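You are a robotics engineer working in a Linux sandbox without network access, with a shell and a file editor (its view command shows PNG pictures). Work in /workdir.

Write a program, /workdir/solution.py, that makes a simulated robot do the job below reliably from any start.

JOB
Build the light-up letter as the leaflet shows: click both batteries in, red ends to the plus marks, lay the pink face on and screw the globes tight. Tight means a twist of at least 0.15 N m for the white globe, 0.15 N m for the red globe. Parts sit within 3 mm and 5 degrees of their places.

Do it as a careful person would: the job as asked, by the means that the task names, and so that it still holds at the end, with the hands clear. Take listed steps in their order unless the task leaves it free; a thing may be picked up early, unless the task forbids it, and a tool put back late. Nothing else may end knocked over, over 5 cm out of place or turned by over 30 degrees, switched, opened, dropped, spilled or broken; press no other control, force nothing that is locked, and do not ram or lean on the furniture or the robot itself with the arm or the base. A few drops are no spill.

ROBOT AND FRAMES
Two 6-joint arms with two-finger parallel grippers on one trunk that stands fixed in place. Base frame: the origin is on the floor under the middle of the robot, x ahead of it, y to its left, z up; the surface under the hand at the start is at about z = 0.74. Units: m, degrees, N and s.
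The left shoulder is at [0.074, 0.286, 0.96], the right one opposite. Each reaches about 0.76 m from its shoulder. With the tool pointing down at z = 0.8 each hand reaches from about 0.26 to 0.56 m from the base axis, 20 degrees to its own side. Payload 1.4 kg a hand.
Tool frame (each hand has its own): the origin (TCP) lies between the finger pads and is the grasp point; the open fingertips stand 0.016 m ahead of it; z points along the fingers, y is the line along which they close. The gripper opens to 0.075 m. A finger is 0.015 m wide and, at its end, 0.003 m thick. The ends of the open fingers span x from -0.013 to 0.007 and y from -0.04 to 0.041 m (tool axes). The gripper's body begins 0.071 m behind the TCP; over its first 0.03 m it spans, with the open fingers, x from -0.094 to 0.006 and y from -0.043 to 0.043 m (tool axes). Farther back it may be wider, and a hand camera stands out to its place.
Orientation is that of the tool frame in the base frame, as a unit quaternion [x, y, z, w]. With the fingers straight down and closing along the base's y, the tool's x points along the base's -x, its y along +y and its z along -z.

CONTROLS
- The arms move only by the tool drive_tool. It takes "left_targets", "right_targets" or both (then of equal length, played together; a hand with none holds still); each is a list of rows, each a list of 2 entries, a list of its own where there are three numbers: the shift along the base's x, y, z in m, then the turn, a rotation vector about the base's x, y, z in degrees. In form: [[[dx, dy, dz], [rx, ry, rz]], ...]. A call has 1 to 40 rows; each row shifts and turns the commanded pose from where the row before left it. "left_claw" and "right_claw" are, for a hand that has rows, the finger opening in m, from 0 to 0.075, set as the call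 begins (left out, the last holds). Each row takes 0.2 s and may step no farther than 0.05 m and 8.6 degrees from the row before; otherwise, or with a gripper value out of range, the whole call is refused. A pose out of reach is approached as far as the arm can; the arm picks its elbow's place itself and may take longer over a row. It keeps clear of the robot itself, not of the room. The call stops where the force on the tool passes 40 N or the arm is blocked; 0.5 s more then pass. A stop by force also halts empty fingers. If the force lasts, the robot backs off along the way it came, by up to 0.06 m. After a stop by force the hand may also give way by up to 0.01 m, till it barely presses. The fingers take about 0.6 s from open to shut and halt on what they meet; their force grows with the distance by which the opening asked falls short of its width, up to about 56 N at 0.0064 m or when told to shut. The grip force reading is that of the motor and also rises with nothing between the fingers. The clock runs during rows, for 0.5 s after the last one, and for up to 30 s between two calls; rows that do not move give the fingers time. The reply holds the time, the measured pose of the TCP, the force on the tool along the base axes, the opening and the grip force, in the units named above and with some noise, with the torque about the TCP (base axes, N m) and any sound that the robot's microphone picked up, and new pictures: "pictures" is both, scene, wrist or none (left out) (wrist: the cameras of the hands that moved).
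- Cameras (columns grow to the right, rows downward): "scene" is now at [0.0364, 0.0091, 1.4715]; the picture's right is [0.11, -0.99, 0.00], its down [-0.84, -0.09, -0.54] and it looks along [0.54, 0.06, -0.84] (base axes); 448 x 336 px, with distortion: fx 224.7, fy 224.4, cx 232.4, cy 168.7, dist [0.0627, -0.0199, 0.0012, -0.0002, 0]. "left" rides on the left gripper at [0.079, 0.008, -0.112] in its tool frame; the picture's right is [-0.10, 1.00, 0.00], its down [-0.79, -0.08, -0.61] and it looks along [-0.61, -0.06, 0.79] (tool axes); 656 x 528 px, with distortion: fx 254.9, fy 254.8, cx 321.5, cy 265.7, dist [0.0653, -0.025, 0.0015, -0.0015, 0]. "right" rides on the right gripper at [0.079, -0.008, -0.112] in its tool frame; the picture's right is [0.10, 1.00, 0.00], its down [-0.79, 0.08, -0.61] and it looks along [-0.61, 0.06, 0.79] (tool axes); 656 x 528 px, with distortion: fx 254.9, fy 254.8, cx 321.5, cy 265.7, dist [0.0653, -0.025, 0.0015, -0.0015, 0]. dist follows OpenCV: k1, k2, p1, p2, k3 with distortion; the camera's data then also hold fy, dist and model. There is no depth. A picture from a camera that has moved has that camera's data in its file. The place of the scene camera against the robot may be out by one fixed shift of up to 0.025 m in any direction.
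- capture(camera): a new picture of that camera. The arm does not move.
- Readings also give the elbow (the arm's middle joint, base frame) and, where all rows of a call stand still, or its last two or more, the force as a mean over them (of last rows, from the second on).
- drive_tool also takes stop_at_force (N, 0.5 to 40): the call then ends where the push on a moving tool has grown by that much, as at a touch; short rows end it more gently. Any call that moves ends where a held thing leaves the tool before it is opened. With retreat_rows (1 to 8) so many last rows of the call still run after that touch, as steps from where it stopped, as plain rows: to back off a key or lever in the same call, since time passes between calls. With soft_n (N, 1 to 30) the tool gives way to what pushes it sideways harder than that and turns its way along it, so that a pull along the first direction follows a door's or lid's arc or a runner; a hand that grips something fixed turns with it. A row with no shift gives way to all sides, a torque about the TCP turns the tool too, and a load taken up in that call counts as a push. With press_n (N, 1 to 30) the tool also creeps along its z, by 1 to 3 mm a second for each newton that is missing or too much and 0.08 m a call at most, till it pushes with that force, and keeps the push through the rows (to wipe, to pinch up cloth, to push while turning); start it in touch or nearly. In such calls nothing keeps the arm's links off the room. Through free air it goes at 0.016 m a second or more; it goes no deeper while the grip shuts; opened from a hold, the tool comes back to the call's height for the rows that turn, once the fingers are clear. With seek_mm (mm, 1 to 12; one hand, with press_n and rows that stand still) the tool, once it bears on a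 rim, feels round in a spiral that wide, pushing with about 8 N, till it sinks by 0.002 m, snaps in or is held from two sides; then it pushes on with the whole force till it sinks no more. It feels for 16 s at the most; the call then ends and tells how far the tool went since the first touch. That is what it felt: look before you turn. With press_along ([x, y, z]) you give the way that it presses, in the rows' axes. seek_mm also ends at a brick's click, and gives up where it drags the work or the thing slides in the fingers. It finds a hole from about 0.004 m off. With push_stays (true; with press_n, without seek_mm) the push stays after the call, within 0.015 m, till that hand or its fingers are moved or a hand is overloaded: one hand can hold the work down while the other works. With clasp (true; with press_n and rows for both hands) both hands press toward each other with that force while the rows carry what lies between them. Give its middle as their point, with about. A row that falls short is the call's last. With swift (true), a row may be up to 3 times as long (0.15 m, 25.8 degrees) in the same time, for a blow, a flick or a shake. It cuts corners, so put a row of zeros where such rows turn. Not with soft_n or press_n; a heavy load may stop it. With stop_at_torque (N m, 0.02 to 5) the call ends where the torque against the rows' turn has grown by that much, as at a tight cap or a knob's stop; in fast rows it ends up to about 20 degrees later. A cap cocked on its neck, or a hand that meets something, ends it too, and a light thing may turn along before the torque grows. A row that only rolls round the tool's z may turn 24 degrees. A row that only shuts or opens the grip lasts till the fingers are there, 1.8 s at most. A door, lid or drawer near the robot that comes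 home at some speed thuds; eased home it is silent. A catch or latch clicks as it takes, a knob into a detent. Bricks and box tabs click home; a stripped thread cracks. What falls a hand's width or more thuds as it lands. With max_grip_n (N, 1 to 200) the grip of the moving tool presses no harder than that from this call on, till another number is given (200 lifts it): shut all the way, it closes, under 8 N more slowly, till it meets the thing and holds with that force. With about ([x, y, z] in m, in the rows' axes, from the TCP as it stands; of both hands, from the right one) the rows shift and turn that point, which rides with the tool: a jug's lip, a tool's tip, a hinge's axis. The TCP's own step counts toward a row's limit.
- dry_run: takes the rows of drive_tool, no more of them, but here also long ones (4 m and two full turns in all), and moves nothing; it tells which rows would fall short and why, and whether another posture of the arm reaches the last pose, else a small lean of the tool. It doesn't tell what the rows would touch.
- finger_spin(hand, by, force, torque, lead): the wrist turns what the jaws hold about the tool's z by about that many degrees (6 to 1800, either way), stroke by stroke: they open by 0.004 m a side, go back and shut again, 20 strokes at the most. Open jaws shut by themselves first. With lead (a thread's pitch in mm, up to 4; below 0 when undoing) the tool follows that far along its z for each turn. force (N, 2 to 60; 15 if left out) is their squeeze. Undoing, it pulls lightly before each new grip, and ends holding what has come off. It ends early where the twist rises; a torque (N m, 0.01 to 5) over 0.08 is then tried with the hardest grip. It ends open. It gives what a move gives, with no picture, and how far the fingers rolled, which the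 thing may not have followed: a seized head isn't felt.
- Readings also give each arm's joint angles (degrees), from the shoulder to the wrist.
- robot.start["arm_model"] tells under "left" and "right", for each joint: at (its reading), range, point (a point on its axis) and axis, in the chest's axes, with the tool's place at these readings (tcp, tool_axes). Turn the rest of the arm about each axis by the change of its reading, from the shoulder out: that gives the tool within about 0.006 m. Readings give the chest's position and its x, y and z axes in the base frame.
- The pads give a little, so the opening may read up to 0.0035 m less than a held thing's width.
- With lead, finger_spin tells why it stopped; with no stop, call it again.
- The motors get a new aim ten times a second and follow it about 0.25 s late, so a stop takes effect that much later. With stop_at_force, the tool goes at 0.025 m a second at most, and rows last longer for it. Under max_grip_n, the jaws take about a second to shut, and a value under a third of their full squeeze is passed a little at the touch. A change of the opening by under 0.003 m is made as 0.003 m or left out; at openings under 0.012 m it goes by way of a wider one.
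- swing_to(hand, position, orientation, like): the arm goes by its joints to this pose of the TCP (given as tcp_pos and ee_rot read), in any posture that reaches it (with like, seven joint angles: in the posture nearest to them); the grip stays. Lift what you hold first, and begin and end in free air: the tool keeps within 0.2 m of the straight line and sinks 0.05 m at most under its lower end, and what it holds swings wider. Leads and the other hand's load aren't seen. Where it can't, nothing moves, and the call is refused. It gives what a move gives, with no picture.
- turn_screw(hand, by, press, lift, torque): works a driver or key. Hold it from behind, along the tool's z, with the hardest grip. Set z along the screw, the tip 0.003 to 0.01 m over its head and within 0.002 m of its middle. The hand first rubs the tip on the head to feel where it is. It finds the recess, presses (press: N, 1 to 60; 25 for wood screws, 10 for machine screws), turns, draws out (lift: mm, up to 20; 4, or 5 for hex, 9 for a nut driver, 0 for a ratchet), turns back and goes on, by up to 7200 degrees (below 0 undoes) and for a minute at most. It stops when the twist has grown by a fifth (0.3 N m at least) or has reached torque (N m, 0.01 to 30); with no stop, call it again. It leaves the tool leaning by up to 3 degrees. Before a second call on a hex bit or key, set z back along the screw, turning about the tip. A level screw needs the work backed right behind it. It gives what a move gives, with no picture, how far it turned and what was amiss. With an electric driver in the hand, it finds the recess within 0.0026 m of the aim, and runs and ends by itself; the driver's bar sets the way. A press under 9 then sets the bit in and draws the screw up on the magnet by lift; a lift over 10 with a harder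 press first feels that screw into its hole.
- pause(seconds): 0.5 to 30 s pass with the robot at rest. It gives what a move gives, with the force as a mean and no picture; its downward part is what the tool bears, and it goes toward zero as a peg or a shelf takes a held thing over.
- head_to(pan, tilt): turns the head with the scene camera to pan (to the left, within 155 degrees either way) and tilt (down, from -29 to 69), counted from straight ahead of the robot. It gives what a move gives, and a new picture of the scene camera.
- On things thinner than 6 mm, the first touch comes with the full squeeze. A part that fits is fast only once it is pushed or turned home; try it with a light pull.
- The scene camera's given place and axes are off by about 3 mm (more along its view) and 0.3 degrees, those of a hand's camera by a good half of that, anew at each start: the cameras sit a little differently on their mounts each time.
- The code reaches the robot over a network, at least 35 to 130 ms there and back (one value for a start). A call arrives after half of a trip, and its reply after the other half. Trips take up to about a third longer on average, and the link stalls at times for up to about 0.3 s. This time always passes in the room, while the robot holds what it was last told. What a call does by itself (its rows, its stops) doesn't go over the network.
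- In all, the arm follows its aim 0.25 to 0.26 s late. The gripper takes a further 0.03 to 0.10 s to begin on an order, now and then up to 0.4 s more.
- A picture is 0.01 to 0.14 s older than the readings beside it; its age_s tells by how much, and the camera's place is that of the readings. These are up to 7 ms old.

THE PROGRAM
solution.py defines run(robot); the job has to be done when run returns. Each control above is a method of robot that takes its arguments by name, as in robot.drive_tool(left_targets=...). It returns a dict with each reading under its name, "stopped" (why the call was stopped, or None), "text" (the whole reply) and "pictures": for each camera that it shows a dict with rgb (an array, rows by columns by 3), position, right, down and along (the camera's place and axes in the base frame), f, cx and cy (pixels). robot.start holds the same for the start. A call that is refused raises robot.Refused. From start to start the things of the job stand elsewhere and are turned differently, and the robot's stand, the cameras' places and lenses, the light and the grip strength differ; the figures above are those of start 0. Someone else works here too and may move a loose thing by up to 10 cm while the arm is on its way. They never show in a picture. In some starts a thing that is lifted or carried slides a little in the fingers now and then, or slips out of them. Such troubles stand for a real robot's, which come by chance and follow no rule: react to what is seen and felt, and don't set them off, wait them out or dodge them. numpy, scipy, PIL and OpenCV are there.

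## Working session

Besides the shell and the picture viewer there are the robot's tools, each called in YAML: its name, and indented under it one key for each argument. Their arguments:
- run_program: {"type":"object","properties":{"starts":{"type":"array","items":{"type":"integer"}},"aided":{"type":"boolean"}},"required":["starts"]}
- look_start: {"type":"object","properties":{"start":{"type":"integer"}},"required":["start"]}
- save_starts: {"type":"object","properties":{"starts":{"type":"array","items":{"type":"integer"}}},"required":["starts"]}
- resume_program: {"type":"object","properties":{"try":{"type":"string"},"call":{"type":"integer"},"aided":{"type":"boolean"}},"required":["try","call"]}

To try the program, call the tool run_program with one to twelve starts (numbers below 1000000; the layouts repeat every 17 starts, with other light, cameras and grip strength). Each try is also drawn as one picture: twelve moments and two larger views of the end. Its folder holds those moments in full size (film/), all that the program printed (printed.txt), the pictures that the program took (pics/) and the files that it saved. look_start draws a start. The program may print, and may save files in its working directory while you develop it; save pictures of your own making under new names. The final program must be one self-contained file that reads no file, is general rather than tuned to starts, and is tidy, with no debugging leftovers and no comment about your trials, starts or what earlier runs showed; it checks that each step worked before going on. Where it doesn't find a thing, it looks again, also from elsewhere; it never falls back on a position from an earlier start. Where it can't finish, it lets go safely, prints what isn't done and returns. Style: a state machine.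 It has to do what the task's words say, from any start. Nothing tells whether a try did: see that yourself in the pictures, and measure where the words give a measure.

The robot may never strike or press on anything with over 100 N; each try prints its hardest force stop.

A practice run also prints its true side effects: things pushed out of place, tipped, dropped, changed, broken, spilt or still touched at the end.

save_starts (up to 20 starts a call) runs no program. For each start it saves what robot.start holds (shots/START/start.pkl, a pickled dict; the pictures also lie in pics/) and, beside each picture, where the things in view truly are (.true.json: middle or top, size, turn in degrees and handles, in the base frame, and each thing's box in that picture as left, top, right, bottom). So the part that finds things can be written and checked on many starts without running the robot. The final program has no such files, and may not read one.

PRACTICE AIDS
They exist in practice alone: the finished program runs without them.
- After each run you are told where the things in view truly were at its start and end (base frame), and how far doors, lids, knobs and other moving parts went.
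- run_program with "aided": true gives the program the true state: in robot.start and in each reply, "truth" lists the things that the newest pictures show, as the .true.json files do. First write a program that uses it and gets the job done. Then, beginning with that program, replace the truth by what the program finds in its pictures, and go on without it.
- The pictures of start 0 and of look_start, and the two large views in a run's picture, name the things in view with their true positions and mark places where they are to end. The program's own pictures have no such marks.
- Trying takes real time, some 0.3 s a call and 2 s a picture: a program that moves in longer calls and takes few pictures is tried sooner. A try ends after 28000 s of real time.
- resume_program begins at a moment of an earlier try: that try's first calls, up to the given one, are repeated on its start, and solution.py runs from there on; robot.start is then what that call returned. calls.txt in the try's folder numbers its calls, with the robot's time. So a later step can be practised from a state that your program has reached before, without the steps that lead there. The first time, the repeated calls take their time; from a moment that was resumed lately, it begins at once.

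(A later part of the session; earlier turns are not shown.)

```bash
cd /workdir && cat src/g_bench.py src/h_plan.py
```

```text
# ---------------------------------------------------------------- the bench

KINDS = ("cell", "face", "white", "red")                      # in the leaflet's order
SIGHT = 0.42                                                  # a hand camera tells parts this far off

# How far a part may be from where it is thought to be (mm, degrees), and the edges that prove it.
LYING = {"cell": ((5, 5, 2), (0.5, 0.5, 8), 22), "face": ((5, 5, 4), (1.5, 1.5, 4), 60),
         "white": ((5, 5, 0.6), 0.1, 22), "red": ((5, 5, 0.6), 0.1, 22)}
HELD = {"cell": ((3, 0.3, 2), (0.3, 8, 0.3), 22), "face": (3, (2, 5, 2), 60),
        "white": ((1, 0.3, 1), 0.1, 15), "red": ((1, 0.3, 1), 0.1, 15)}


def seats_of(kind):
    if kind in POST_COLOURS:
        return [post for post, colour in enumerate(POST_COLOURS) if colour == kind]
    return list(range(len(HOLDERS) if kind == "cell" else 1))


class Relief:
    """A height map of the kit in millimetre cells, to tell what hides what."""

    CORNER = np.array([-0.25, -0.55])

    def __init__(self):
        self.heights = np.full((600, 1100), -BOARD_THICK, np.float32)

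    def fill(self, outline, height):
        cells = np.round((np.asarray(outline)[:, 1::-1] - self.CORNER[::-1]) * 8000).astype(np.int32)
        cv2.fillPoly(self.heights, [cells], float(height), shift=3)

    def disc(self, middle, radius, height):
        self.fill(arc([middle[0], middle[1], 0], radius, 0, 360, 20), height)

    def at(self, points):
        cells = np.round((points[..., :2] - self.CORNER) * 1000).astype(int)
        return self.heights[np.clip(cells[..., 0], 0, 599), np.clip(cells[..., 1], 0, 1099)]

    def shows(self, points, eye):
        rays = points[:, None] + unit(eye - points)[:, None] * np.arange(0.004, 0.11, 0.0012)[:, None]
        return ~(self.at(rays) > rays[..., 2] + 0.0004).any(1)


class Part:
    """A loose thing: its kind, its pose in the kit frame, and its seat once it is built in."""

    def __init__(self, kind, pose):
        self.kind, self.pose, self.seat = kind, pose, None
        self.in_hand = None                                   # its pose in the tool frame

    def hulls(self):
        """Convex pieces that cover it, in its own frame."""
        if self.kind == "face":
            ring = letter(0)[:, :3]
            stem, near = ring[:, 1] < 0, ring[:, 0] < 0.001
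            pieces = (stem & ~near, stem & near, ~stem & near, ~stem & (ring[:, 0] > -0.005))
            return [np.vstack([ring[piece], ring[piece] + UP * FACE_THICK]) for piece in pieces]
        if self.kind == "cell":
            axes = ((0, 1, 0), (0, 0, 1))
            return [np.vstack([arc([x, 0, 0], CELL_RADIUS, 0, 360, 10, axes)[:, :3] for x in (CELL_FOOT, CELL_HEAD)])]
        rings = [arc(UP * np.sin(a) * GLOBE_RADIUS, np.cos(a) * GLOBE_RADIUS, 0, 360, 14)[:, :3]
                 for a in np.arange(-75, 76, 25) * DEG]
        return [np.vstack(rings + [arc(-UP * GLOBE_HEIGHT, 0.008, 0, 360, 8)[:, :3]])]

    def edges(self, eye):
        if self.kind == "face":
            return face_edges(eye)
        if self.kind == "cell":
            return cell_edges(eye)
        return globe_edges(eye, RED if self.kind == "red" else PALE)


class Bench(Rig):
    """The robot together with what it knows of the kit."""

    def __init__(self, robot):
        super().__init__(robot)
        self.parts, self.plus_ends = [], [0, 0]
        self.arm = None                                       # the arm at work

    def loose(self, kind):
        return [part for part in self.parts if part.kind == kind and part.seat is None and part.in_hand is None]

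    def seated(self, kind):
        return [part for part in self.parts if part.kind == kind and part.seat is not None]

    def relief(self, without=None):
        relief = Relief()
        relief.fill(box(BOARD[0], BOARD[1], -BOARD[2], BOARD[2]), 0)
        relief.fill(letter(0), RIM)
        relief.fill(letter(0, WALL), 0.003)
        for post in POSTS:
            relief.disc(post, 0.008, RIM)
        lying = [part for part in self.parts if part is not without and part.in_hand is None]
        for part in lying:
            if part.kind == "face":
                relief.fill(apply(part.pose, letter(0)[:, :3]), part.pose[2, 3] + FACE_THICK)
        for post in POSTS:
            relief.disc(post, THREAD_RADIUS, THREAD_TOP)
            relief.disc(post, 0.0025, POST_TOP)
        for part in lying:
            if part.kind == "cell":
                outline = np.c_[box(CELL_FOOT, CELL_HEAD, -CELL_RADIUS, CELL_RADIUS), np.zeros(4)]
                relief.fill(apply(part.pose, outline), part.pose[2, 3] + 0.8 * CELL_RADIUS)
            elif part.kind != "face":
                for radius, height in ((1.0, 0.2), (0.85, 0.7), (0.55, 1.0)):
                    relief.disc(part.pose[:2, 3], radius * GLOBE_RADIUS, part.pose[2, 3] + height * GLOBE_RADIUS)
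        return relief

    def fixed_edges(self, eye, relief):
        """The edges in sight of the board and of the letter as it now stands."""
        parts = [board_edges(eye), foot_edges(eye)]
        if self.seated("face"):
            lid = self.seated("face")[0].pose
            edges = face_edges(apply(inverse(lid), eye), holes=False)
            parts.append(np.c_[apply(lid, edges[:, :3]), edges[:, 3:]])
        else:
            full = [part.seat for part in self.seated("cell")]
            empty = [(HOLDERS[k], self.plus_ends[k]) for k in range(2) if k not in full]
            parts.append(open_shell_edges(eye, empty))
        edges = np.vstack(parts)
        return edges[relief.shows(edges[:, :3], eye)]

    def picture(self, arm):
        """The hand camera's view from where the arm stands, placed by the arm's readings."""
        for _ in range(3):
            before = arm.joints
            self.play(arm, [arm.aim], pictures="wrist")
            if np.abs(arm.joints - before).max() < 1.0 * DEG:
                break
        view = View(self.reply["pictures"][arm.side])
        view.pose = arm.tool() @ arm.mount
        view.hide_hand(arm.tool(), arm.width)
        return view

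    def calibrate_mount(self, arm):
        """Finds how the camera truly sits on the hand, from the outline of the fingers."""
        view = View(self.robot.start["pictures"][arm.side])
        view.pose, anchor = arm.mount, pose_of(arm.mount[:3, 3])
        edges = finger_edges(arm.width) - np.r_[view.eye, np.zeros(6)]
        match = view.fit(lambda pose: edges, anchor, spread(3, 0.12), 10, 0.5)
        if match.holds(45, 0.65):
            arm.mount = anchor @ inverse(match.pose) @ arm.mount
        return match.holds(45, 0.65)

    def register(self, view, doubt):
        """Fits the camera's pose to the kit's fixed edges."""
        anchor, relief = pose_of(view.eye), self.relief()

        def model(pose):
            eye = apply(anchor @ inverse(pose), view.eye)
            return self.fixed_edges(eye, relief) - np.r_[view.eye, np.zeros(6)]

        sigma = np.sqrt(np.diag(doubt))
        pixels = view.focal[0] * (sigma[:3].max() / view.eye[2] + sigma[3:].max())
        match = view.fit(model, anchor, np.linalg.inv(doubt), max(6, 2.5 * pixels), 1.5)
        match.pose = anchor @ inverse(match.pose) @ view.pose
        return match

    def register_anew(self, arm, view):
        """Allows that the kit has shifted, and seeks it in the picture."""
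        state, covariance = arm.state, arm.covariance
        arm.covariance = covariance + np.diag(np.r_[0.02, 0.02, 0.002, 3 * DEG, np.full(6, DEG), np.zeros(12)] ** 2)
        found = best_poses(seek_kit(view, 0, (np.zeros(2), (0.12, 0.12)), np.arange(-30, 31, 3) * DEG), 0.1, 2)
        for shift in [np.eye(4)] + found:
            kit = pose_of(state[:3], rot(UP * state[3])) @ shift
            arm.state = np.r_[kit[:3, 3], heading(kit), state[4:]]
            view.pose = arm.tool() @ arm.mount
            match = self.register(view, arm.camera_doubt())
            if match.holds(100, 0.7):
                return True, match
        arm.state, arm.covariance = state, covariance
        return False, None

    def look(self, arm):
        """Takes a picture and corrects the arm's idea of where it is."""
        view = self.picture(arm)
        hand = view.hidden.copy()
        if arm.load:
            for hull in arm.load.hulls():
                view.hide(apply(arm.tool() @ arm.load.in_hand, hull), 5)
        match = self.register(view, arm.camera_doubt())
        view.placed = match.holds(20 if arm.load else 45, 0.6)
        if not view.placed and not arm.load:
            view.placed, match = self.register_anew(arm, view)
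        if view.placed:
            arm.learn(match.pose, match.information)
        view.pose = arm.tool() @ arm.mount
        view.hidden = hand
        return view

    def fit_part(self, view, part, pose, prior, reach=10):
        relief = self.relief(without=part)

        def model(pose):
            edges = part.edges(apply(inverse(pose), view.eye))
            return edges[relief.shows(apply(pose, edges[:, :3]), view.eye)]

        return view.fit(model, pose, prior, reach, 0.7, 0.6)



    def refit(self, view, part):
        """Sharpens the pose of a loose part.  Tells whether it is seen there."""
        shift, turn, inliers = LYING[part.kind]
        match = self.fit_part(view, part, part.pose, spread(np.minimum(shift, 1 if part in self.parts else 5), turn), 10)
        if match.holds(inliers, 0.55):
            part.pose = match.pose
            if part.kind in POST_COLOURS:
                part.pose[2, 3] = GLOBE_HEIGHT
        return match.holds(inliers, 0.55)

    def refit_held(self, view, arm):
        """Finds how the part now sits in the fingers.  Tells whether it is seen there."""
        part, tool = arm.load, arm.tool()
        shift, turn, inliers = HELD[part.kind]
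        match = self.fit_part(view, part, tool @ part.in_hand, spread(shift, turn, tool), 16)
        if match.holds(inliers, 0.5):
            part.in_hand = inverse(tool) @ match.pose
        return match.holds(inliers, 0.5)

    def in_sight(self, view, part, relief):
        points = apply(part.pose, np.vstack(part.hulls()))
        seen = view.sample(view.hidden, points[None])[1][0] & relief.shows(points, view.eye)
        return seen.mean() > 0.85 and np.linalg.norm(view.eye - part.pose[:3, 3]) < SIGHT

    def scan(self, view):
        """Brings the list of loose parts up to date with what a view shows."""
        hand = view.hidden.copy()
        for part in self.parts:
            if part.seat is not None or part.in_hand is not None:
                pose = part.pose if part.in_hand is None else self.arm.tool() @ part.in_hand
                for hull in part.hulls():
                    view.hide(apply(pose, hull), 3)
        for kind in KINDS:
            for part in self.loose(kind):
                if self.in_sight(view, part, self.relief(without=part)) and not self.refit(view, part):
                    self.parts.remove(part)
            for pose in seek_parts(view, kind) if self.free_seats(kind) else []:
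                self.consider(view, Part(kind, pose))
        view.hidden = hand

    def consider(self, view, part):
        """Lists a newly sighted part, if it bears a closer look."""
        if part.kind == "face":
            part.pose = raised(part.pose, -FACE_THICK / 2)
        if part.kind == "white" and self.relief().at(part.pose[:3, 3]) > 0.001:
            return
        known = sorted(self.loose(part.kind), key=lambda other: np.linalg.norm(gap(other.pose, part.pose)[:3]))
        if known and np.linalg.norm(gap(known[0].pose, part.pose)[:3]) < 0.012:
            return
        if np.linalg.norm(view.eye - part.pose[:3, 3]) < SIGHT and self.refit(view, part):
            self.parts.append(part)
            if len(known) >= len(self.free_seats(part.kind)):
                unseen = [other for other in known if not self.refit(view, other)]
                self.parts.remove(unseen[0] if unseen else part)

    def free_seats(self, kind):
        taken = [part.seat for part in self.seated(kind)]
        return [seat for seat in seats_of(kind) if seat not in taken]


# ---------------------------------------------------------------- planning

LEANS = np.array([0, 10, 20, 30, 38, 45]) * DEG
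OPENINGS = {"cell": 0.034, "face": 0.075, "white": 0.055, "red": 0.055}      # to take a part
PARTINGS = {"cell": 0.024, "face": 0.068, "white": 0.046, "red": 0.046}      # to let go of it
WIDTHS = {"cell": 0.0135, "face": 0.0535, "white": 0.0325, "red": 0.0325}    # as read when held
HOVERS = {"cell": 0.012, "face": 0.012, "white": 0.030, "red": 0.030}        # fingers clear of it
# Grips on the face whose closing line passes near its centre of mass: cost, place, bearing.
FACE_GRIPS = ((0, (0.030, -0.052), 0), (1, (0.016, -0.052), 0), (2, (-0.0415, 0.0313), 53))
GLOBE_IN_HAND = np.array([0, 0, 0.003])
CELL_SEAT, GLOBE_START, GLOBE_SEAT = 0.0148, 0.0625, 0.0560                  # heights of their middles
BACKDROP = BOARD[1] + 0.03                                                   # the leaflet leans back from here


def hand_shape(arm, width):
    """Points on the fingers, the gripper's body and the camera, each with the room it needs below."""
    points = []
    for side in (-1, 1):
        corners = finger_outline(width, side)
        rim = np.vstack([line(a, b, 6, 0)[:, :3] for a, b in zip(corners, corners[1:])])
        points += [np.c_[rim + [0, side * y, 0], np.zeros(len(rim))] for y in (0, 0.004)]
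    body = lattice(((-0.044, 0), (0.051, 0.046)), -0.071, 0.01).reshape(-1, 3)
    camera = [apply(arm.mount, lattice(((0, 0), (0.022, 0.022)), z, 0.0105).reshape(-1, 3)) for z in (0.004, -0.022)]
    bulk = np.vstack([body] + camera)
    return np.vstack(points + [np.c_[bulk, np.full(len(bulk), 0.008)]])


def has_room(relief, shape, tool):
    points = apply(tool, shape[:, :3])
    return (points @ [1, 0, -0.2]).max() < BACKDROP and (points[:, 2] - shape[:, 3] > relief.at(points)).all()


def pinch(point, bearing, lean):
    """The tool pose whose pads are centred on a point and reach a little below it."""
    ahead, _, height = (FINGER @ tool_axes(0, lean).T).T
    tip = height.argmin()
    level = height[tip] + np.clip(point[2] - 0.0015, 0.002, 0.005)
    middle = (np.interp(level, height[tip::-1], ahead[tip::-1]) + np.interp(level, height[tip:], ahead[tip:])) / 2
    return pose_of(point - rot(UP * bearing) @ [middle, 0, level], tool_axes(bearing, lean))


def clasp(middle, bearing, lean):
    """The tool pose that holds a globe."""
    axes = tool_axes(bearing, lean)
    return pose_of(middle - axes @ GLOBE_IN_HAND, axes)


def grips(arm, part):
    """Tool poses that take a part where it lies, each with a cost, the best first."""
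    middle, outward, options = part.pose[:3, 3], arm.outward(part.pose[:3, 3]), []
    for lean in LEANS:
        if part.kind == "cell":
            options += [(0, pinch(middle, heading(part.pose) + flip, lean)) for flip in (0, np.pi)]
        elif part.kind == "face":
            for cost, place, way in FACE_GRIPS:
                point = apply(part.pose, [*place, FACE_THICK / 2])
                options += [(cost, pinch(point, heading(part.pose) + way * DEG + flip, lean)) for flip in (0, np.pi)]
        else:
            options += [(0, clasp(middle, outward + turn * DEG, lean)) for turn in (0, -25, 25, -55, 55, -90, 90)]
    costs = [cost + abs(lean_of(tool) / DEG - 12) / 10 + abs(wrap(bearing_of(tool) - outward)) for cost, tool in options]
    return sorted(zip(costs, (tool for _, tool in options)), key=lambda option: option[0])


def strain(arm, tool, rise):
    """The cost of the arm's posture at a pose; infinite if it cannot come down to it."""
    joints = arm.solve(tool, margin=5 * DEG)
    if joints is None or arm.solve(raised(tool, rise), joints, 4 * DEG) is None:
        return np.inf
    return max(0, 50 - joints[2] / DEG) / 12 + abs(joints[5]) / 2


def sweep(arm, tool, middle, relief, most=110 * DEG):
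    """The least and the greatest bearing to which the tool can be spun about a post."""
    shape, outward, ends = hand_shape(arm, PARTINGS["white"]), arm.outward(middle), []
    for way in (-1, 1):
        joints, end = None, None
        for bearing in outward + way * np.arange(0, most, 6 * DEG):
            pose = spun(tool, middle, bearing - bearing_of(tool))
            joints = arm.solve(pose, joints, 6 * DEG)
            if joints is None or not has_room(relief, shape, pose):
                break
            end = bearing
        ends.append(end)
    return (outward, outward) if None in ends else tuple(ends)


class Plan:
    """How one arm is to take a part and where it is to put it."""

    def __init__(self, cost, arm, part, grip, goal, seat=None):
        self.cost, self.arm, self.part, self.goal, self.seat = cost, arm, part, goal, seat
        self.grip = inverse(part.pose) @ grip                 # the tool's pose in the part's frame


class Planner(Bench):
    """Chooses arms, grips and places."""

    def seat_pose(self, kind, seat):
        if kind == "face":
            return pose_of(UP * RIM)
        if kind == "cell":
            return pose_of(np.r_[HOLDERS[seat], CELL_SEAT], rot(UP * np.arccos(self.plus_ends[seat])))
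        return pose_of(np.r_[POSTS[seat], GLOBE_START])

    def feasible_grips(self, arm, part):
        relief, shape = self.relief(without=part), hand_shape(arm, OPENINGS[part.kind])
        options = [(cost + strain(arm, tool, 0.04), tool) for cost, tool in grips(arm, part)
                   if has_room(relief, shape, tool)]
        return sorted((option for option in options if option[0] < np.inf), key=lambda option: option[0])

    def placing(self, arm, part, grip, goal, relief):
        """The cost of putting a part held like this at a goal, and the goal with its heading settled."""
        tool = goal @ inverse(part.pose) @ grip
        if part.kind in POST_COLOURS:
            low, high = sweep(arm, tool, goal[:3, 3], relief, 45 * DEG)
            if high - low < 20 * DEG:
                return np.inf, goal
            goal = spun(goal, goal[:3, 3], (low + 3 * high) / 4 - bearing_of(tool))
            tool = goal @ inverse(part.pose) @ grip
        if not has_room(relief, hand_shape(arm, PARTINGS[part.kind]), tool):
            return np.inf, goal
        return strain(arm, tool, 0.04), goal

    def best_plan(self, part, options, goal, seat=None):
        best, relief = Plan(np.inf, None, part, part.pose, goal), self.relief(without=part)
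        for arm, feasible in options.items():
            for cost, grip in feasible:
                if cost < best.cost:
                    more, settled = self.placing(arm, part, grip, goal, relief)
                    if cost + more < best.cost:
                        best = Plan(cost + more, arm, part, grip, settled, seat)
        return best

    def next_plan(self, kind):
        """Shares the loose parts of a kind out among its free seats and gives the first move."""
        parts, seats = self.loose(kind), self.free_seats(kind)
        options = [{arm: self.feasible_grips(arm, part) for arm in self.arms.values()} for part in parts]
        plans = [[self.best_plan(part, feasible, self.seat_pose(kind, seat), seat)
                  for part, feasible in zip(parts, options)] for seat in seats]
        pairs = zip(*linear_sum_assignment([[min(plan.cost, 100) for plan in row] for row in plans]))
        for seat, part in pairs:
            if plans[seat][part].arm:
                return plans[seat][part]
        raise Setback("no way was found to bring a part to its place")

    def screwing(self, globe):
        """The arm, the lean and the range of bearings that turn a globe best."""
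        middle, relief, options = globe.pose[:3, 3], self.relief(without=globe), []
        for arm in self.arms.values():
            for lean in LEANS:
                low, high = sweep(arm, clasp(middle, 0, lean), middle, relief, 92 * DEG)
                merit = high - low - 1.5 * lean + 0.6 * (arm is self.arm)
                options += [(merit, arm, lean, low, high)] * int(high - low > 20 * DEG)
        if not options:
            raise Setback("a globe cannot be reached")
        return max(options, key=lambda option: option[0])[1:]
```

```bash
cd /workdir && cat src/i_job.py tmp/dev.py tmp/last.sh tmp/res.sh tmp/build.py tmp/off.py
```

```text
# ---------------------------------------------------------------- the job

CELL_TILT = 10 * DEG
TIGHT = 0.22                # N m by which the twist has to grow; the task asks for 0.15
SCREW_GRIP = 24             # N; the pads slip long before a thread could strip


class Job(Planner):
    """The state machine.  Each state is a method that returns the next state."""

    def __init__(self, robot):
        super().__init__(robot)
        self.plan, self.setbacks = None, 0

    def run(self):
        state = self.survey
        while state:
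            try:
                state = state()
            except (Setback, self.robot.Refused) as setback:
                print("Setback:", setback)
                state = None

    # -- moves that the states share

    def safe_height(self):
        return self.relief().heights.max() + 0.045

    def aloft(self, arm, pose, height=None):
        """The pose at the height for travel, drawn toward the shoulder as far as reach demands."""
        pose = raised(pose, max(0, (height or self.safe_height()) - pose[2, 3]))
        inward = rot(UP * arm.outward(pose[:3, 3])) @ [-0.01, 0, 0]
        for step in range(15):
            drawn = pose_of(pose[:3, 3] + step * inward, pose[:3, :3])
            if arm.solve(drawn, margin=3 * DEG) is not None:
                return drawn
        return pose

    def travel(self, arm, pose, width=None):
        """Goes up, over and to a stop above a pose."""
        if self.arm not in (None, arm):
            self.park(self.arm)
        self.arm = arm
        rise = self.track(arm, [self.aloft(arm, arm.tool())], 0.015)
        if arm.tool()[2, 3] < self.safe_height() - 0.01:
            self.drive(arm, rise)
        self.move(arm, self.aloft(arm, pose), width=width)

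    def park(self, arm):
        outside = 0.40 if arm.side == "left" else -0.40
        rest = inverse(arm.kit) @ pose_of([0.33, outside, 0.97], tool_axes(0, 10 * DEG))
        self.move(arm, self.aloft(arm, arm.tool(), 0.16), rest)

    def view_from(self, arm, place, turn, lean):
        self.travel(arm, pose_of(place, tool_axes(arm.outward(place) + turn * DEG, lean * DEG)))
        return self.look(arm)

    def holds(self, arm, kind):
        return abs(arm.width - WIDTHS[kind]) < 0.0035

    def watch_load(self, arm):
        """Makes sure that the part is still in the fingers, and finds how it sits there."""
        if not self.holds(arm, arm.load.kind):
            raise Setback("the part has left the fingers")
        return self.refit_held(self.look(arm), arm)

    def let_go(self, arm):
        part = arm.load
        self.relax(arm)
        part.pose = arm.tool() @ part.in_hand
        self.work_fingers(arm, PARTINGS[part.kind])
        part.in_hand = arm.load = None

    def tool_for(self, along=0.0, up=0.0, tilt=0.0):
        """Where the tool has to be to bring its load to the plan's goal, or thus far off it."""
        return self.plan.goal @ pose_of([along, 0, up], rot([0, -tilt, 0])) @ inverse(self.plan.part.in_hand)

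    # -- states

    def survey(self):
        """Finds the kit, then teaches each arm where it truly is."""
        scene = View(self.robot.start["pictures"]["scene"])
        area = (np.array([0.42, 0]), (0.25, 0.35))
        kit = best_poses(seek_kit(scene, TABLE_HEIGHT + BOARD_THICK, area, np.arange(-40, 41, 4) * DEG), 0)[0]
        for arm in self.arms.values():
            self.calibrate_mount(arm)
            arm.state[:4] = np.r_[kit[:3, 3], heading(kit)]
        self.park(self.arms["right"])
        for side, sign in (("left", 1), ("right", -1)):
            for place, turn, lean in (([-0.02, 0.16, 0.19], 0, 0), ([0.03, 0.03, 0.13], -40, 25),
                                      ([0.04, 0.05, 0.11], 25, 25)):
                view = self.view_from(self.arms[side], np.array(place) * [1, sign, 1], turn * sign, lean)
                if view.placed:
                    self.scan(view)
                    self.plus_ends = [known or plus_end(view, holder) for known, holder in zip(self.plus_ends, HOLDERS)]
        return self.choose

    def choose(self):
        """Takes up the next step of the leaflet."""
        kind = next((kind for kind in KINDS if self.free_seats(kind)), None)
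        if kind is None:
            return self.finish
        if not self.loose(kind):
            raise Setback("no part was found")
        self.plan = self.next_plan(kind)
        return self.approach

    def approach(self):
        """Goes above the part and makes sure that it still lies as planned for."""
        arm, part = self.plan.arm, self.plan.part
        planned = part.pose
        self.travel(arm, part.pose @ self.plan.grip, OPENINGS[part.kind])
        self.scan(self.look(arm))
        if part not in self.parts or np.linalg.norm(gap(planned, part.pose)[:3]) > 0.008:
            return self.choose
        return self.pick

    def pick(self):
        arm, part = self.plan.arm, self.plan.part
        for _ in range(3):
            hover = raised(part.pose @ self.plan.grip, HOVERS[part.kind])
            self.settle(arm, hover)
            if not self.refit(self.look(arm), part):
                self.parts.remove(part)
                return self.choose
            if np.linalg.norm(gap(arm.tool(), part.pose @ self.plan.grip)[:2]) < 0.002:
                break
        self.stroke(arm, part.pose @ self.plan.grip)
        self.work_fingers(arm, 0)
        if not self.holds(arm, part.kind):
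            raise Setback("the fingers did not close on the part")
        part.in_hand, arm.load = inverse(arm.tool()) @ part.pose, part
        if part.kind != "face":
            part.in_hand[1, 3] = 0
        if part.kind == "cell":
            along = unit(part.in_hand[:3, 0] * [1, 0, 1])
            part.in_hand[:3, :3] = rot(np.cross(part.in_hand[:3, 0], along)) @ part.in_hand[:3, :3]
        self.stroke(arm, raised(arm.tool(), 0.02))
        return self.carry

    def carry(self):
        """Brings the part over its place and lines it up."""
        arm, part = self.plan.arm, self.plan.part
        ready = {"cell": (0.003, 0.024, CELL_TILT), "face": (0, 0.032)}.get(part.kind, (0, 0.015))
        self.travel(arm, self.tool_for(*ready))
        self.watch_load(arm)
        for _ in range(3):
            self.settle(arm, self.tool_for(*ready), tries=4)
            self.watch_load(arm)
            if np.linalg.norm(gap(arm.tool(), self.tool_for(*ready))[:2]) < 0.0015:
                break
        return {"cell": self.click_in, "face": self.lay_on}.get(part.kind, self.start_thread)

    def click_in(self):
        """Blue end first: down onto the clips, back against the end wall, level, and press."""
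        arm, cell = self.plan.arm, self.plan.part
        self.sounds = ""
        landing = self.tool_for(0.003, 0.009, CELL_TILT)
        self.press(arm, (landing, 0), (landing, 2.5), (self.tool_for(-0.0025, 0.009, CELL_TILT), 2.5),
                   (self.tool_for(-0.0015, 0.004), 3), (self.tool_for(-0.0005, 0.002), 11))
        if "snap" not in self.sounds:
            self.press(arm, *[(self.tool_for(along, 0.002), 17) for along in (0, 0.003, -0.003, 0)])
        self.let_go(arm)
        self.stroke(arm, raised(arm.tool(), 0.025))
        self.refit(self.look(arm), cell)
        if "snap" not in self.sounds:
            raise Setback("the battery did not click in")
        cell.seat, cell.pose = self.plan.seat, self.plan.goal
        return self.choose

    def lay_on(self):
        arm, face = self.plan.arm, self.plan.part
        self.press(arm, (self.tool_for(), 0), (self.tool_for(), 4))
        if (arm.tool() @ face.in_hand)[2, 3] > RIM + 0.004:
            raise Setback("the face did not go down")
        self.let_go(arm)
        self.stroke(arm, raised(arm.tool(), 0.03))
        face.seat, face.pose = self.plan.seat, self.plan.goal
        self.look(arm)
        return self.choose

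    def start_thread(self):
        arm, globe, middle = self.plan.arm, self.plan.part, self.plan.goal[:3, 3]
        tool = self.tool_for()
        self.press(arm, (tool, 0), (tool, 4))
        if abs((arm.tool() @ globe.in_hand)[2, 3] - GLOBE_START) > 0.004:
            raise Setback("the globe did not meet the thread")
        low, _ = sweep(arm, tool, middle, self.relief(), 70 * DEG)
        turns = np.arange(0, bearing_of(tool) - low, 4.5 * DEG)
        self.press(arm, *[(spun(tool, middle, -turn), 5) for turn in turns])
        self.let_go(arm)
        globe.seat, globe.pose = self.plan.seat, self.plan.goal
        return self.screw

    def arc_track(self, arm, poses):
        track = [arm.joints]
        for pose in poses:
            track.append(arm.solve(pose, track[-1]))
            if track[-1] is None:
                raise Setback("a pose is out of reach")
        return track[1:]

    def screw(self):
        globe = self.plan.part
        arm, lean, low, high = self.screwing(globe)
        post = POSTS[globe.seat]
        bearings = np.linspace(high, low, int((high - low) / (7.5 * DEG)) + 2)
        if arm is not self.arm:
            tool = clasp(np.r_[post, GLOBE_START], (low + high) / 2, lean)
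            self.travel(arm, tool, PARTINGS[globe.kind])
            self.look(arm)
            self.settle(arm, raised(tool, HOVERS[globe.kind]))
            self.look(arm)
            self.stroke(arm, tool)
        turned = 0
        while turned < 2000 * DEG:
            height = max(GLOBE_SEAT, GLOBE_START - 0.002 * turned / (2 * np.pi))
            middle = np.r_[post, height]
            now = bearing_of(arm.tool())
            back = np.linspace(now, high, int(abs(high - now) / (7.5 * DEG)) + 2)
            self.move(arm, *[clasp(middle, bearing, lean) for bearing in back])
            track = self.arc_track(arm, [clasp(middle, bearing, lean) for bearing in bearings])
            self.work_fingers(arm, 0, SCREW_GRIP)
            stop = self.play(arm, [joints + arm.bias for joints in track], stop_at_torque=TIGHT)
            turned += high - bearing_of(arm.tool())
            self.work_fingers(arm, PARTINGS[globe.kind])
            if stop and turned > 900 * DEG:
                break
        globe.pose = pose_of(np.r_[post, GLOBE_SEAT])
        self.stroke(arm, raised(arm.tool(), 0.03))
        self.look(arm)
        return self.choose

    def finish(self):
        self.park(self.arm)
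        return None


def run(robot):
    Job(robot).run()


import os as _os, pickle as _pickle, sys as _sys, traceback as _tb
np.set_printoptions(precision=3,suppress=True,linewidth=200)
LOG=[]; VIEWS=[]
def mm(v): return str(np.round(np.asarray(v)*1e3,1).tolist()).replace(', ',' ')
def dg(v): return str(np.round(np.asarray(v)/DEG,1).tolist()).replace(', ',' ')
def show(g): return '%s %s'%(mm(g[:3]),dg(g[3:]))
class Rec:
    def __init__(s,robot): s._r=robot; s.start=robot.start; s.Refused=robot.Refused; s.n=0; s.truth=robot.start.get('truth'); s.t=0; LOG.append(('start',{},s._slim(robot.start),0))
    def _slim(s,r):
        d=dict(r); d['pictures']={c:dict(p,rgb=cv2.imencode('.png',np.asarray(p['rgb']),[cv2.IMWRITE_PNG_COMPRESSION,1])[1]) for c,p in (r.get('pictures') or {}).items()}; return d
    def __getattr__(s,name):
        def f(**kw):
            r=getattr(s._r,name)(**kw); s.n+=1; LOG.append((name,kw,s._slim(r),s.n)); s.t=r.get('time_s',s.t)
            if r.get('truth') and r.get('pictures'): s.truth=r['truth']
            extra=[l for l in r['text'].split('\n') if ('reach' in l or not l.startswith(('time_s','left_','right_','chest','head pan','left joints','right joints','pictures'))) and l and l!='taken']
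            if (extra and name!='capture') or r.get('stopped'): say('   [call %d t=%s]'%(s.n,r.get('time_s')),r.get('stopped'),extra)
            return r
        return f
_OUT=open('trace.txt','w')
def say(*a): print(*a,file=_OUT,flush=True)
def dump(): _pickle.dump(LOG,open('log.pkl','wb')); _pickle.dump(VIEWS,open('views.pkl','wb'))
NAMES={'cell':'batt','face':'face','white':'white','red':'red'}
def truth_of(b,kind,near):
    T=b.robot.truth or []
    sh=[t for t in (b.robot.start.get('truth') or [])+T if 'shell' in t['name']]
    if sh: truth_of.o=np.array(sh[-1]['centre'])-[.0515,0,.024]
    c=[t for t in T if NAMES[kind] in t['name']]
    if not c or not hasattr(truth_of,'o'): return ''
    off={'face':[.0515,0,.004],'cell':[0,0,0]}.get(kind,[0,0,-.002])
    t=min(c,key=lambda t:np.linalg.norm(np.array(t['centre'])-truth_of.o-off-near))
    return 'true %s yaw %s tilt %s'%(mm(np.array(t['centre'])-truth_of.o-off),t['yaw'],t['tilt'])
def _wrap(cls,name,fn):
    old=getattr(cls,name)
    def f(s,*a,**k): return fn(old,s,*a,**k)
    f.__name__=name; setattr(cls,name,f)
def _reg(old,s,view,doubt):
    m=old(s,view,doubt); say('   look',s.robot.n,'in',m.inliers,'%.2f'%m.share,show(gap(view.pose,m.pose))); return m
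_wrap(Bench,'register',_reg)
def _look(old,s,arm):
    v=old(s,arm); VIEWS.append(dict(n=s.robot.n,side=arm.side,pose=v.pose,tool=arm.tool(),width=arm.width,placed=v.placed,truth=s.robot.truth,parts=[dict(p.__dict__) for p in s.parts],plus=list(s.plus_ends))); return v
_wrap(Bench,'look',_look)
def _fit(old,s,view,part,pose,prior,reach=10):
    m=old(s,view,part,pose,prior,reach)
    if (s.plan and part is s.plan.part) or part not in s.parts or m.share<.55: say('     fit',part.kind,'held' if part.in_hand is not None else '',m.inliers,'%.2f'%m.share,'by',show(gap(pose,m.pose)),'at',mm(m.pose[:3,3]),dg(rotvec(m.pose)) if part.kind in('cell','face') else '',truth_of(s,part.kind,m.pose[:3,3]))
    return m
_wrap(Bench,'fit_part',_fit)
def _rep(tag):
    def fn(old,s,arm,*a,**k):
        n=s.robot.n; r=old(s,arm,*a,**k); t=arm.tool(); T=[x[0] if type(x) is tuple else x for x in a if type(x) is tuple or np.shape(x)==(4,4)]
        say('   ',tag,s.robot.n,'(%d)'%(s.robot.n-n),'err '+show(gap(T[-1],t)) if T else 'tcp '+mm(t[:3,3])+' b %.0f'%(bearing_of(t)/DEG),'load '+mm((t@arm.load.in_hand)[:3,3]) if arm.load else '','F',arm.force,'Mz',arm.moment[2],'w %.1f g %.0f'%(arm.width*1e3,arm.grip)); return r
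    return fn
for _n in('settle','stroke','press','work_fingers'): _wrap(Rig,_n,_rep(_n))
def checkpoint(b,state):
    d=dict(b.__dict__); r=d.pop('robot'); d.pop('reply'); d.pop('survey',None)
    if _os.path.exists('state_%d.pkl'%r.n): return
    objs=list(b.arms.values())+b.parts+([b.plan,b.plan.part] if b.plan else [])
    class P(_pickle.Pickler):
        def reducer_override(s,o):
            if type(o).__name__ in('Arm','Part','Plan'): return (Blank,(type(o).__name__,),o.__dict__)
            return NotImplemented
    P(open('state_%d.pkl'%r.n,'wb')).dump((r.n,state,d,getattr(truth_of,'o',None)))
import types as _types
def Blank(name): c=globals()[name]; return c.__new__(c)
_m=_types.ModuleType('devblank'); _m.Blank=Blank; _sys.modules['devblank']=_m; Blank.__module__='devblank'
def _state(old,s):
    checkpoint(s,old.__name__)
    p=s.plan; say('==',old.__name__,s.robot.n,'t=%s'%s.robot.t,('%s%s %s lean %.0f b %.0f cost %.1f'%(p.part.kind,p.seat,p.arm.side,lean_of(p.part.pose@p.grip)/DEG,bearing_of(p.part.pose@p.grip)/DEG,p.cost)) if old.__name__=='approach' else '')
    try: return old(s)
    except Exception as e: say('!! ',repr(e)); raise
for _n in [n for n in('survey','choose','approach','pick','carry','click_in','lay_on','start_thread','screw','finish','search','recover','set_down','inspect','check_globe','give_up','tighten','read_marks') if hasattr(Job,n)]: _wrap(Job,_n,_state)
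RESUME=STATE=None
def run(robot):
    try:
        if RESUME:
            n,state,d,o=_pickle.load(open(RESUME,'rb')); b=Job.__new__(Job); b.robot=Rec(robot); b.reply=robot.start; b.__dict__.update(d); b.robot.n=n
            if o is not None: truth_of.o=o
            if 'left_width' in robot.start: b.take(robot.start)
            if 'main' in globals(): return main(b)
            b.survey=getattr(b,STATE or state)
        else: b=Job(Rec(robot))
        b.run(); print('calls',b.robot.n,'pictures',len(VIEWS),'time',b.robot.t)
    except Exception: say(_tb.format_exc()); raise
    finally: dump()
#!/bin/bash
cd /workdir; D=$(ls -d runs/* | tail -1); echo $D; cat $D/trace.txt | cut -c1-${1:-200}
#!/bin/bash
# res.sh RUN CALL [extra]
cd /workdir; D=$(ls -d runs/$(printf %03d $1)_*); echo "RESUME='/workdir/$D/state_$2.pkl'" > tmp/r.py; python3 tmp/build.py tmp/dev.py tmp/r.py $3; ls $D/state_$2.pkl
import glob,sys
def source(upto='z'):
    return ''.join(open(f).read() for f in sorted(glob.glob('/workdir/src/*.py')) if f.split('/')[-1][0]<=upto)
if __name__=='__main__':
    s=source()
    for f in sys.argv[1:]: s+='\n'+open(f).read()
    open('/workdir/solution.py','w').write(s.rstrip()+'\n')
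    compile(s,'solution.py','exec')
import sys,pickle,time,json; sys.path.insert(0,'/workdir/tmp')
from build import source
exec(source()); np.set_printoptions(precision=4,suppress=True,linewidth=200)
def mm(v): return np.round(np.asarray(v)*1e3,1)
def dg(v): return np.round(np.asarray(v)/DEG,1)
def show(g): return '%s mm %s deg'%(mm(g[:3]),dg(g[3:]))
class Fake:
    def __init__(s,start): s.start=start
def nominal(b):
    b.plus_ends=[1,1]
    b.parts=[Part('face',pose_of([0,.255,.010]))]+[Part('cell',pose_of([-.033,y,.011])) for y in(-.165,-.22)]+[Part(k,pose_of([x,y,.021])) for k,x,y in(('white',.067,-.165),('white',.067,-.235),('white',.137,-.27),('red',.067,-.305),('red',.137,-.2))]
def draw(view,items,scale=3,box=None):
    im=cv2.resize(view.image[...,::-1].astype(np.uint8),None,fx=scale,fy=scale,interpolation=cv2.INTER_CUBIC)
    for pts,col in items:
        for p in (view.project(pts)+.5)*scale-.5:
            if np.all(np.abs(p)<5000): cv2.circle(im,(int(round(p[0]*8)),int(round(p[1]*8))),8,col,-1,cv2.LINE_AA,3)
    return im
def around(view,im,pt,w,h,scale=3):
    c=(view.project(np.array([pt]))[0]+.5)*scale
    return cv2.getRectSubPix(im,(w,h),(float(c[0]),float(c[1])))[::-1,::-1].copy()
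def sheet(ims,cols,out='/workdir/tmp/a.png'):
    ims=list(ims)
    while len(ims)%cols: ims.append(np.zeros_like(ims[0]))
    cv2.imwrite(out,np.vstack([np.hstack(ims[i:i+cols]) for i in range(0,len(ims),cols)]))

import glob
def run_dir(n): return glob.glob('/workdir/runs/%03d_*'%n)[0]
class Run:
    def __init__(s,n):
        s.dir=run_dir(n); s.log=pickle.load(open(s.dir+'/log.pkl','rb')); s.views={v['n']:v for v in pickle.load(open(s.dir+'/views.pkl','rb'))}
        s.off=min(s.views)-min(k for _,_,r,k in s.log[1:] if r['pictures'] and 'scene' not in r['pictures']) if s.views else 0
        s.calls={k:(name,kw,r) for name,kw,r,k in s.log}
    def pic(s,n,side):
        p=dict(s.calls[n][2]['pictures'][side]); p['rgb']=cv2.imdecode(p['rgb'],1); return p
    def start(s):
        st=dict(s.log[0][2]); st['pictures']={c:s.pic(0,c) for c in st['pictures']}; return st
    def view(s,n):
        d=s.views[n]; v=View(s.pic(n,d['side'])); v.pose=d['pose']; v.hide_hand(d['tool'],d['width']); v.tool=d['tool']; v.placed=d['placed']; v.d=d; return v
    def bench(s,n):
        b=Job.__new__(Job); d=s.views[n]; b.plus_ends=d['plus']; b.parts=[]; b.plan=None
        for x in d['parts']: p=Part(x['kind'],x['pose']); p.__dict__.update(x); b.parts.append(p)
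        return b
def lags(R,side,lo,hi):
    st=R.start(); a=Arm(st,side); pose=a.chain(a.aim)[0]
    for name,kw,r,n in R.log[1:]:
        if name!='drive_tool' or side+'_targets' not in kw: continue
        for s,t in kw[side+'_targets']: pose=moved(pose,np.r_[s,np.array(t)*DEG])
        a.read(r); aim=a.joints.copy()
        for _ in range(8):
            p,J,_=a.chain(aim); aim=aim+np.linalg.solve(J,gap(p,pose))
        if r['stopped']: pose=a.chain(a.joints)[0]
        if lo<=n<=hi: print(n,len(kw[side+'_targets']),r['time_s'],'q',np.round(a.joints/DEG,2),'lag',np.round((aim-a.joints)/DEG,2),'F',a.force,'M',a.moment)
```

```bash
cd /workdir && ls runs/027_start1 | head -50; cut -c1-260 runs/027_start1/trace.txt | tail -n +40
```

```text
calls.txt
film
film.png
log.pkl
pics
printed.txt
solution.py
state_102.pkl
state_106.pkl
state_138.pkl
state_141.pkl
state_146.pkl
state_149.pkl
state_157.pkl
state_165.pkl
state_169.pkl
state_53.pkl
state_56.pkl
state_65.pkl
state_73.pkl
state_78.pkl
state_81.pkl
state_83.pkl
state_86.pkl
state_94.pkl
trace.txt
views.pkl
== pick 86 t=165.2 
    settle 90 (4) err [0.4 0.0 -0.2] [-0.2 -0.2 0.0]  F [1.1 0.4 0.3] Mz 0.0 w 54.8 g 0
   look 91 in 105 0.88 [0.1 0.5 0.4] [-0.0 -0.0 -0.0]
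     fit white  58 0.97 by [-0.2 -0.3 0.1] [0.0 0.0 0.0] at [67.0 -234.9 21.1]  true [66.5 -234.0 21.0] yaw -90.0 tilt 0
    stroke 92 (1) err [-0.8 -1.0 -0.5] [-0.2 -0.0 -0.1]  F [-9.5  0.8  1.6] Mz -0.03 w 54.8 g 0
    work_fingers 93 (1) tcp [66.0 -234.5 22.7] b 3  F [-0.41  0.42  0.36] Mz -0.03 w 32.6 g 56
    stroke 94 (1) err [-1.0 0.1 -1.4] [-0.0 0.1 0.1] load [65.9 -234.4 39.6] F [ 2.9  0.2 -1.1] Mz 0.02 w 32.6 g 56
== carry 94 t=181.6 
   look 97 in 102 0.71 [-0.8 0.2 -0.3] [-0.1 0.2 -0.3]
     fit white held 19 0.58 by [-0.1 -0.2 0.8] [0.0 0.0 0.0] at [1.4 -52.7 91.3]  true [1.5 -52.0 91.0] yaw -46.0 tilt 0
    settle 101 (4) err [-0.2 0.1 1.6] [0.0 -0.0 -0.0] load [-0.2 -51.9 79.1] F [-1.1 -0.7 -0.2] Mz 0.01 w 32.6 g 56
   look 102 in 102 0.77 [-0.7 0.6 -0.3] [-0.0 0.1 -0.1]
     fit white held 18 0.56 by [-0.3 -0.4 0.4] [0.0 0.0 0.0] at [-1.3 -51.8 79.2]  true [-0.5 -51.0 78.0] yaw -46.0 tilt 0
== start_thread 102 t=196.8 
    press 103 (1) err [-2.0 1.3 -0.6] [0.1 0.3 0.0] load [-2.0 -50.7 61.9] F [-8.3 -3.3  2.5] Mz 0.01 w 32.6 g 56
    press 104 (1) err [-0.9 -0.1 -1.5] [-0.2 -0.6 0.9] load [-0.9 -52.1 61.0] F [-0.7 -0.3  6.6] Mz 0.1 w 32.6 g 56
    work_fingers 106 (1) tcp [-1.7 -50.7 62.9] b -38 load [-1.5 -51.0 62.4] F [ 0.82  0.43 -0.01] Mz 0.03 w 46.2 g 0
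== screw 106 t=206.6 
    work_fingers 109 (1) tcp [-0.2 -52.2 64.2] b 115  F [ 1.64  0.6  -0.39] Mz 0.0 w 32.6 g 21
    work_fingers 111 (1) tcp [-0.8 -49.9 63.2] b -64  F [ 2.7   1.41 -0.33] Mz 0.03 w 45.5 g 0
    work_fingers 114 (1) tcp [0.8 -52.4 64.5] b 115  F [ 2.17  1.09 -0.05] Mz 0.01 w 32.6 g 21
    work_fingers 116 (1) tcp [-1.1 -49.6 62.0] b -64  F [ 2.33  1.11 -0.17] Mz 0.0 w 45.9 g 0
    work_fingers 119 (1) tcp [1.8 -53.5 65.4] b 115  F [0.9  0.26 0.28] Mz 0.0 w 32.6 g 21
    work_fingers 121 (1) tcp [-0.5 -49.1 62.6] b -64  F [ 2.92  1.67 -0.36] Mz 0.02 w 45.9 g 0
    work_fingers 124 (1) tcp [0.5 -50.4 62.1] b 116  F [-2.84 -1.29 -0.33] Mz 0.05 w 32.6 g 22
    work_fingers 126 (1) tcp [-0.4 -49.8 59.9] b -64  F [ 2.54  1.76 -0.34] Mz -0.04 w 45.5 g 0
    work_fingers 129 (1) tcp [0.9 -52.6 59.7] b 115  F [-1.5  -1.16 -0.09] Mz 0.0 w 32.6 g 21
    work_fingers 131 (1) tcp [-0.7 -47.8 59.0] b -64  F [ 0.02 -0.15  0.08] Mz -0.01 w 45.5 g 0
    work_fingers 134 (1) tcp [1.0 -51.6 61.9] b 115  F [-0.89 -0.47 -0.18] Mz 0.03 w 32.6 g 22
   [call 135 t=322.0] stopped in row 18 (right hand): the torque grew by the amount asked; the commanded pose is now the measured one ['stopped in row 18 (right hand): the torque grew by the amount asked; the commanded pose is now the measured one']
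    work_fingers 136 (1) tcp [0.6 -52.0 61.6] b 3  F [-3.7  -1.84 -0.14] Mz -0.02 w 45.5 g 0
    stroke 137 (1) err [0.5 -0.1 -1.7] [0.1 -0.3 -0.1]  F [-5.5 -2.7 -2.1] Mz -0.04 w 45.5 g 0
   look 138 in 135 0.83 [0.0 -0.2 -0.4] [-0.1 0.0 -0.2]
== choose 138 t=326.0 
== approach 138 t=326.0 white0 right lean 38 b -1 cost 3.7
   look 141 in 53 0.88 [0.6 0.8 0.4] [0.1 -0.1 0.1]
     fit white  51 0.85 by [-0.9 -1.0 -0.2] [0.0 0.0 0.0] at [136.9 -270.4 20.8]  true [137.5 -269.0 21.0] yaw -90.0 tilt 0
== pick 141 t=330.9 
    settle 145 (4) err [-0.5 0.0 1.6] [-0.1 0.1 0.2]  F [-0.9  0.5  0.4] Mz 0.02 w 54.4 g 0
   look 146 in 32 0.65 [0.2 -0.1 0.3] [-0.0 -0.1 0.0]
   look 146 in 33 0.66 [-0.1 1.0 0.8] [-0.2 -0.1 -0.0]
     fit white  28 0.47 by [-0.8 0.5 -0.3] [0.0 0.0 0.0] at [136.1 -269.9 20.7]  true [137.5 -269.0 21.0] yaw -90.0 tilt 0
== choose 146 t=342.7 
== approach 146 t=342.7 white4 right lean 20 b 11 cost 1.0
   look 149 in 148 0.85 [-0.0 0.2 0.5] [0.0 -0.1 -0.3]
     fit white  59 0.98 by [-0.1 -0.6 0.0] [0.0 0.0 0.0] at [66.7 -165.2 21.0]  true [67.5 -164.0 21.0] yaw -90.0 tilt 0
     fit white  49 0.82 by [-1.2 -0.4 0.0] [0.0 0.0 0.0] at [136.8 -270.4 21.0]  true [137.5 -269.0 21.0] yaw -90.0 tilt 0
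     fit white  6 0.19 by [2.8 -9.7 0.2] [0.0 0.0 0.0] at [116.8 -381.7 21.2]  true [137.5 -269.0 21.0] yaw -90.0 tilt 0
== pick 149 t=347.2 
    settle 153 (4) err [0.1 0.6 0.1] [0.1 0.1 0.2]  F [0.7 0.1 0. ] Mz 0.02 w 54.4 g 0
   look 154 in 81 0.79 [0.1 0.4 0.2] [0.0 -0.0 -0.1]
     fit white  51 0.85 by [0.1 -0.2 0.1] [0.0 0.0 0.0] at [66.8 -165.4 21.1]  true [67.5 -164.0 21.0] yaw -90.0 tilt 0
    stroke 155 (1) err [0.3 0.5 0.7] [0.2 -0.2 0.1]  F [-1.  -0.4 -0.2] Mz 0.0 w 54.4 g 0
    work_fingers 156 (1) tcp [65.8 -164.3 23.3] b 11  F [-0.64 -0.17  1.06] Mz 0.02 w 32.2 g 56
    stroke 157 (1) err [0.5 0.0 -2.1] [-0.1 0.3 -0.0] load [67.1 -164.2 38.9] F [ 0.   0.1 -0.8] Mz 0.0 w 32.2 g 55
== carry 157 t=364.4 
   look 160 in 151 0.85 [0.2 -0.5 -0.1] [-0.1 0.0 -0.3]
     fit white held 24 0.75 by [-0.3 -0.5 0.4] [0.0 0.0 0.0] at [0.4 50.4 120.6]  true [1.5 52.0 119.0] yaw -45.0 tilt 1
    settle 164 (4) err [0.2 0.1 -0.2] [-0.0 -0.1 0.0] load [0.2 52.1 77.3] F [-0.8 -0.7 -0.8] Mz 0.0 w 32.2 g 55
   look 165 in 116 0.75 [0.0 0.1 -0.4] [-0.0 0.0 0.0]
     fit white held 26 0.81 by [-0.2 -0.4 0.4] [0.0 0.0 0.0] at [0.0 51.8 77.2]  true [0.5 54.0 75.0] yaw -45.0 tilt 0
== start_thread 165 t=380.6 
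    press 166 (1) err [-1.9 -2.2 -0.1] [-0.2 0.6 -0.1] load [-1.9 49.8 62.4] F [-2.7 -1.2  4.1] Mz 0.0 w 32.2 g 56
    press 167 (1) err [-1.8 -0.1 -0.5] [0.4 1.2 0.2] load [-1.8 51.9 62.0] F [-8.4 -5.7  4.2] Mz 0.1 w 32.2 g 56
    work_fingers 169 (1) tcp [-1.8 52.6 65.0] b -29 load [-2.0 52.6 63.5] F [ 0.64  0.7  -0.27] Mz -0.01 w 46.2 g 0
== screw 169 t=389.2 
   look 172 in 202 0.99 [0.5 1.1 0.1] [0.1 -0.0 -0.0]
    settle 177 (5) err [-1.4 2.3 -5.3] [0.4 0.6 0.1]  F [ 3.1 -1.9 -0.4] Mz -0.02 w 45.9 g 0
   look 178 in 162 0.83 [-1.5 1.0 -0.3] [0.3 0.3 -0.1]
    stroke 179 (1) err [2.2 0.7 2.4] [-0.0 -0.1 0.1]  F [-7.8  5.  -0.1] Mz 0.01 w 45.9 g 0
    work_fingers 181 (1) tcp [-0.1 50.6 65.9] b 55  F [ 1.34 -0.77  0.05] Mz -0.03 w 32.2 g 22
    work_fingers 183 (1) tcp [2.4 52.4 67.6] b -125  F [-3.65  2.43 -0.17] Mz 0.01 w 46.2 g 0
    work_fingers 186 (1) tcp [0.9 51.9 63.9] b 55  F [ 0.26 -0.28  0.08] Mz 0.0 w 32.6 g 22
    work_fingers 188 (1) tcp [2.3 53.2 64.2] b -125  F [-0.62  0.44 -0.75] Mz 0.02 w 46.2 g 0
    work_fingers 191 (1) tcp [3.1 53.2 67.9] b 55  F [ 0.57 -0.62  0.87] Mz 0.01 w 32.2 g 21
    work_fingers 193 (1) tcp [3.4 53.0 65.8] b -125  F [ 0.71 -0.79  0.1 ] Mz 0.05 w 46.2 g 0
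    work_fingers 196 (1) tcp [3.7 53.3 66.4] b 55  F [-2.94  1.99 -0.24] Mz -0.03 w 32.2 g 21
    work_fingers 198 (1) tcp [6.8 50.9 69.9] b -125  F [-1.18  0.28 -0.52] Mz 0.0 w 46.2 g 0
    work_fingers 201 (1) tcp [10.2 50.3 66.0] b 54  F [-1.84  1.02 -0.1 ] Mz -0.02 w 32.2 g 22
    work_fingers 203 (1) tcp [6.2 50.4 64.5] b -124  F [ 4.18 -3.2   0.13] Mz 0.03 w 46.2 g 0
    work_fingers 206 (1) tcp [20.9 45.2 61.2] b 54  F [-8.76  5.95 -0.67] Mz -0.07 w 32.2 g 20
   [call 207 t=527.7] stopped in row 18 (left hand): the torque grew by the amount asked; the commanded pose is now the measured one ['stopped in row 18 (left hand): the torque grew by the amount asked; the commanded pose is now the measured one']
    work_fingers 208 (1) tcp [16.2 37.9 68.5] b -58  F [-3.97  2.98 -0.55] Mz 0.01 w 46.2 g 0
!!  Setback('a pose is out of reach')
```

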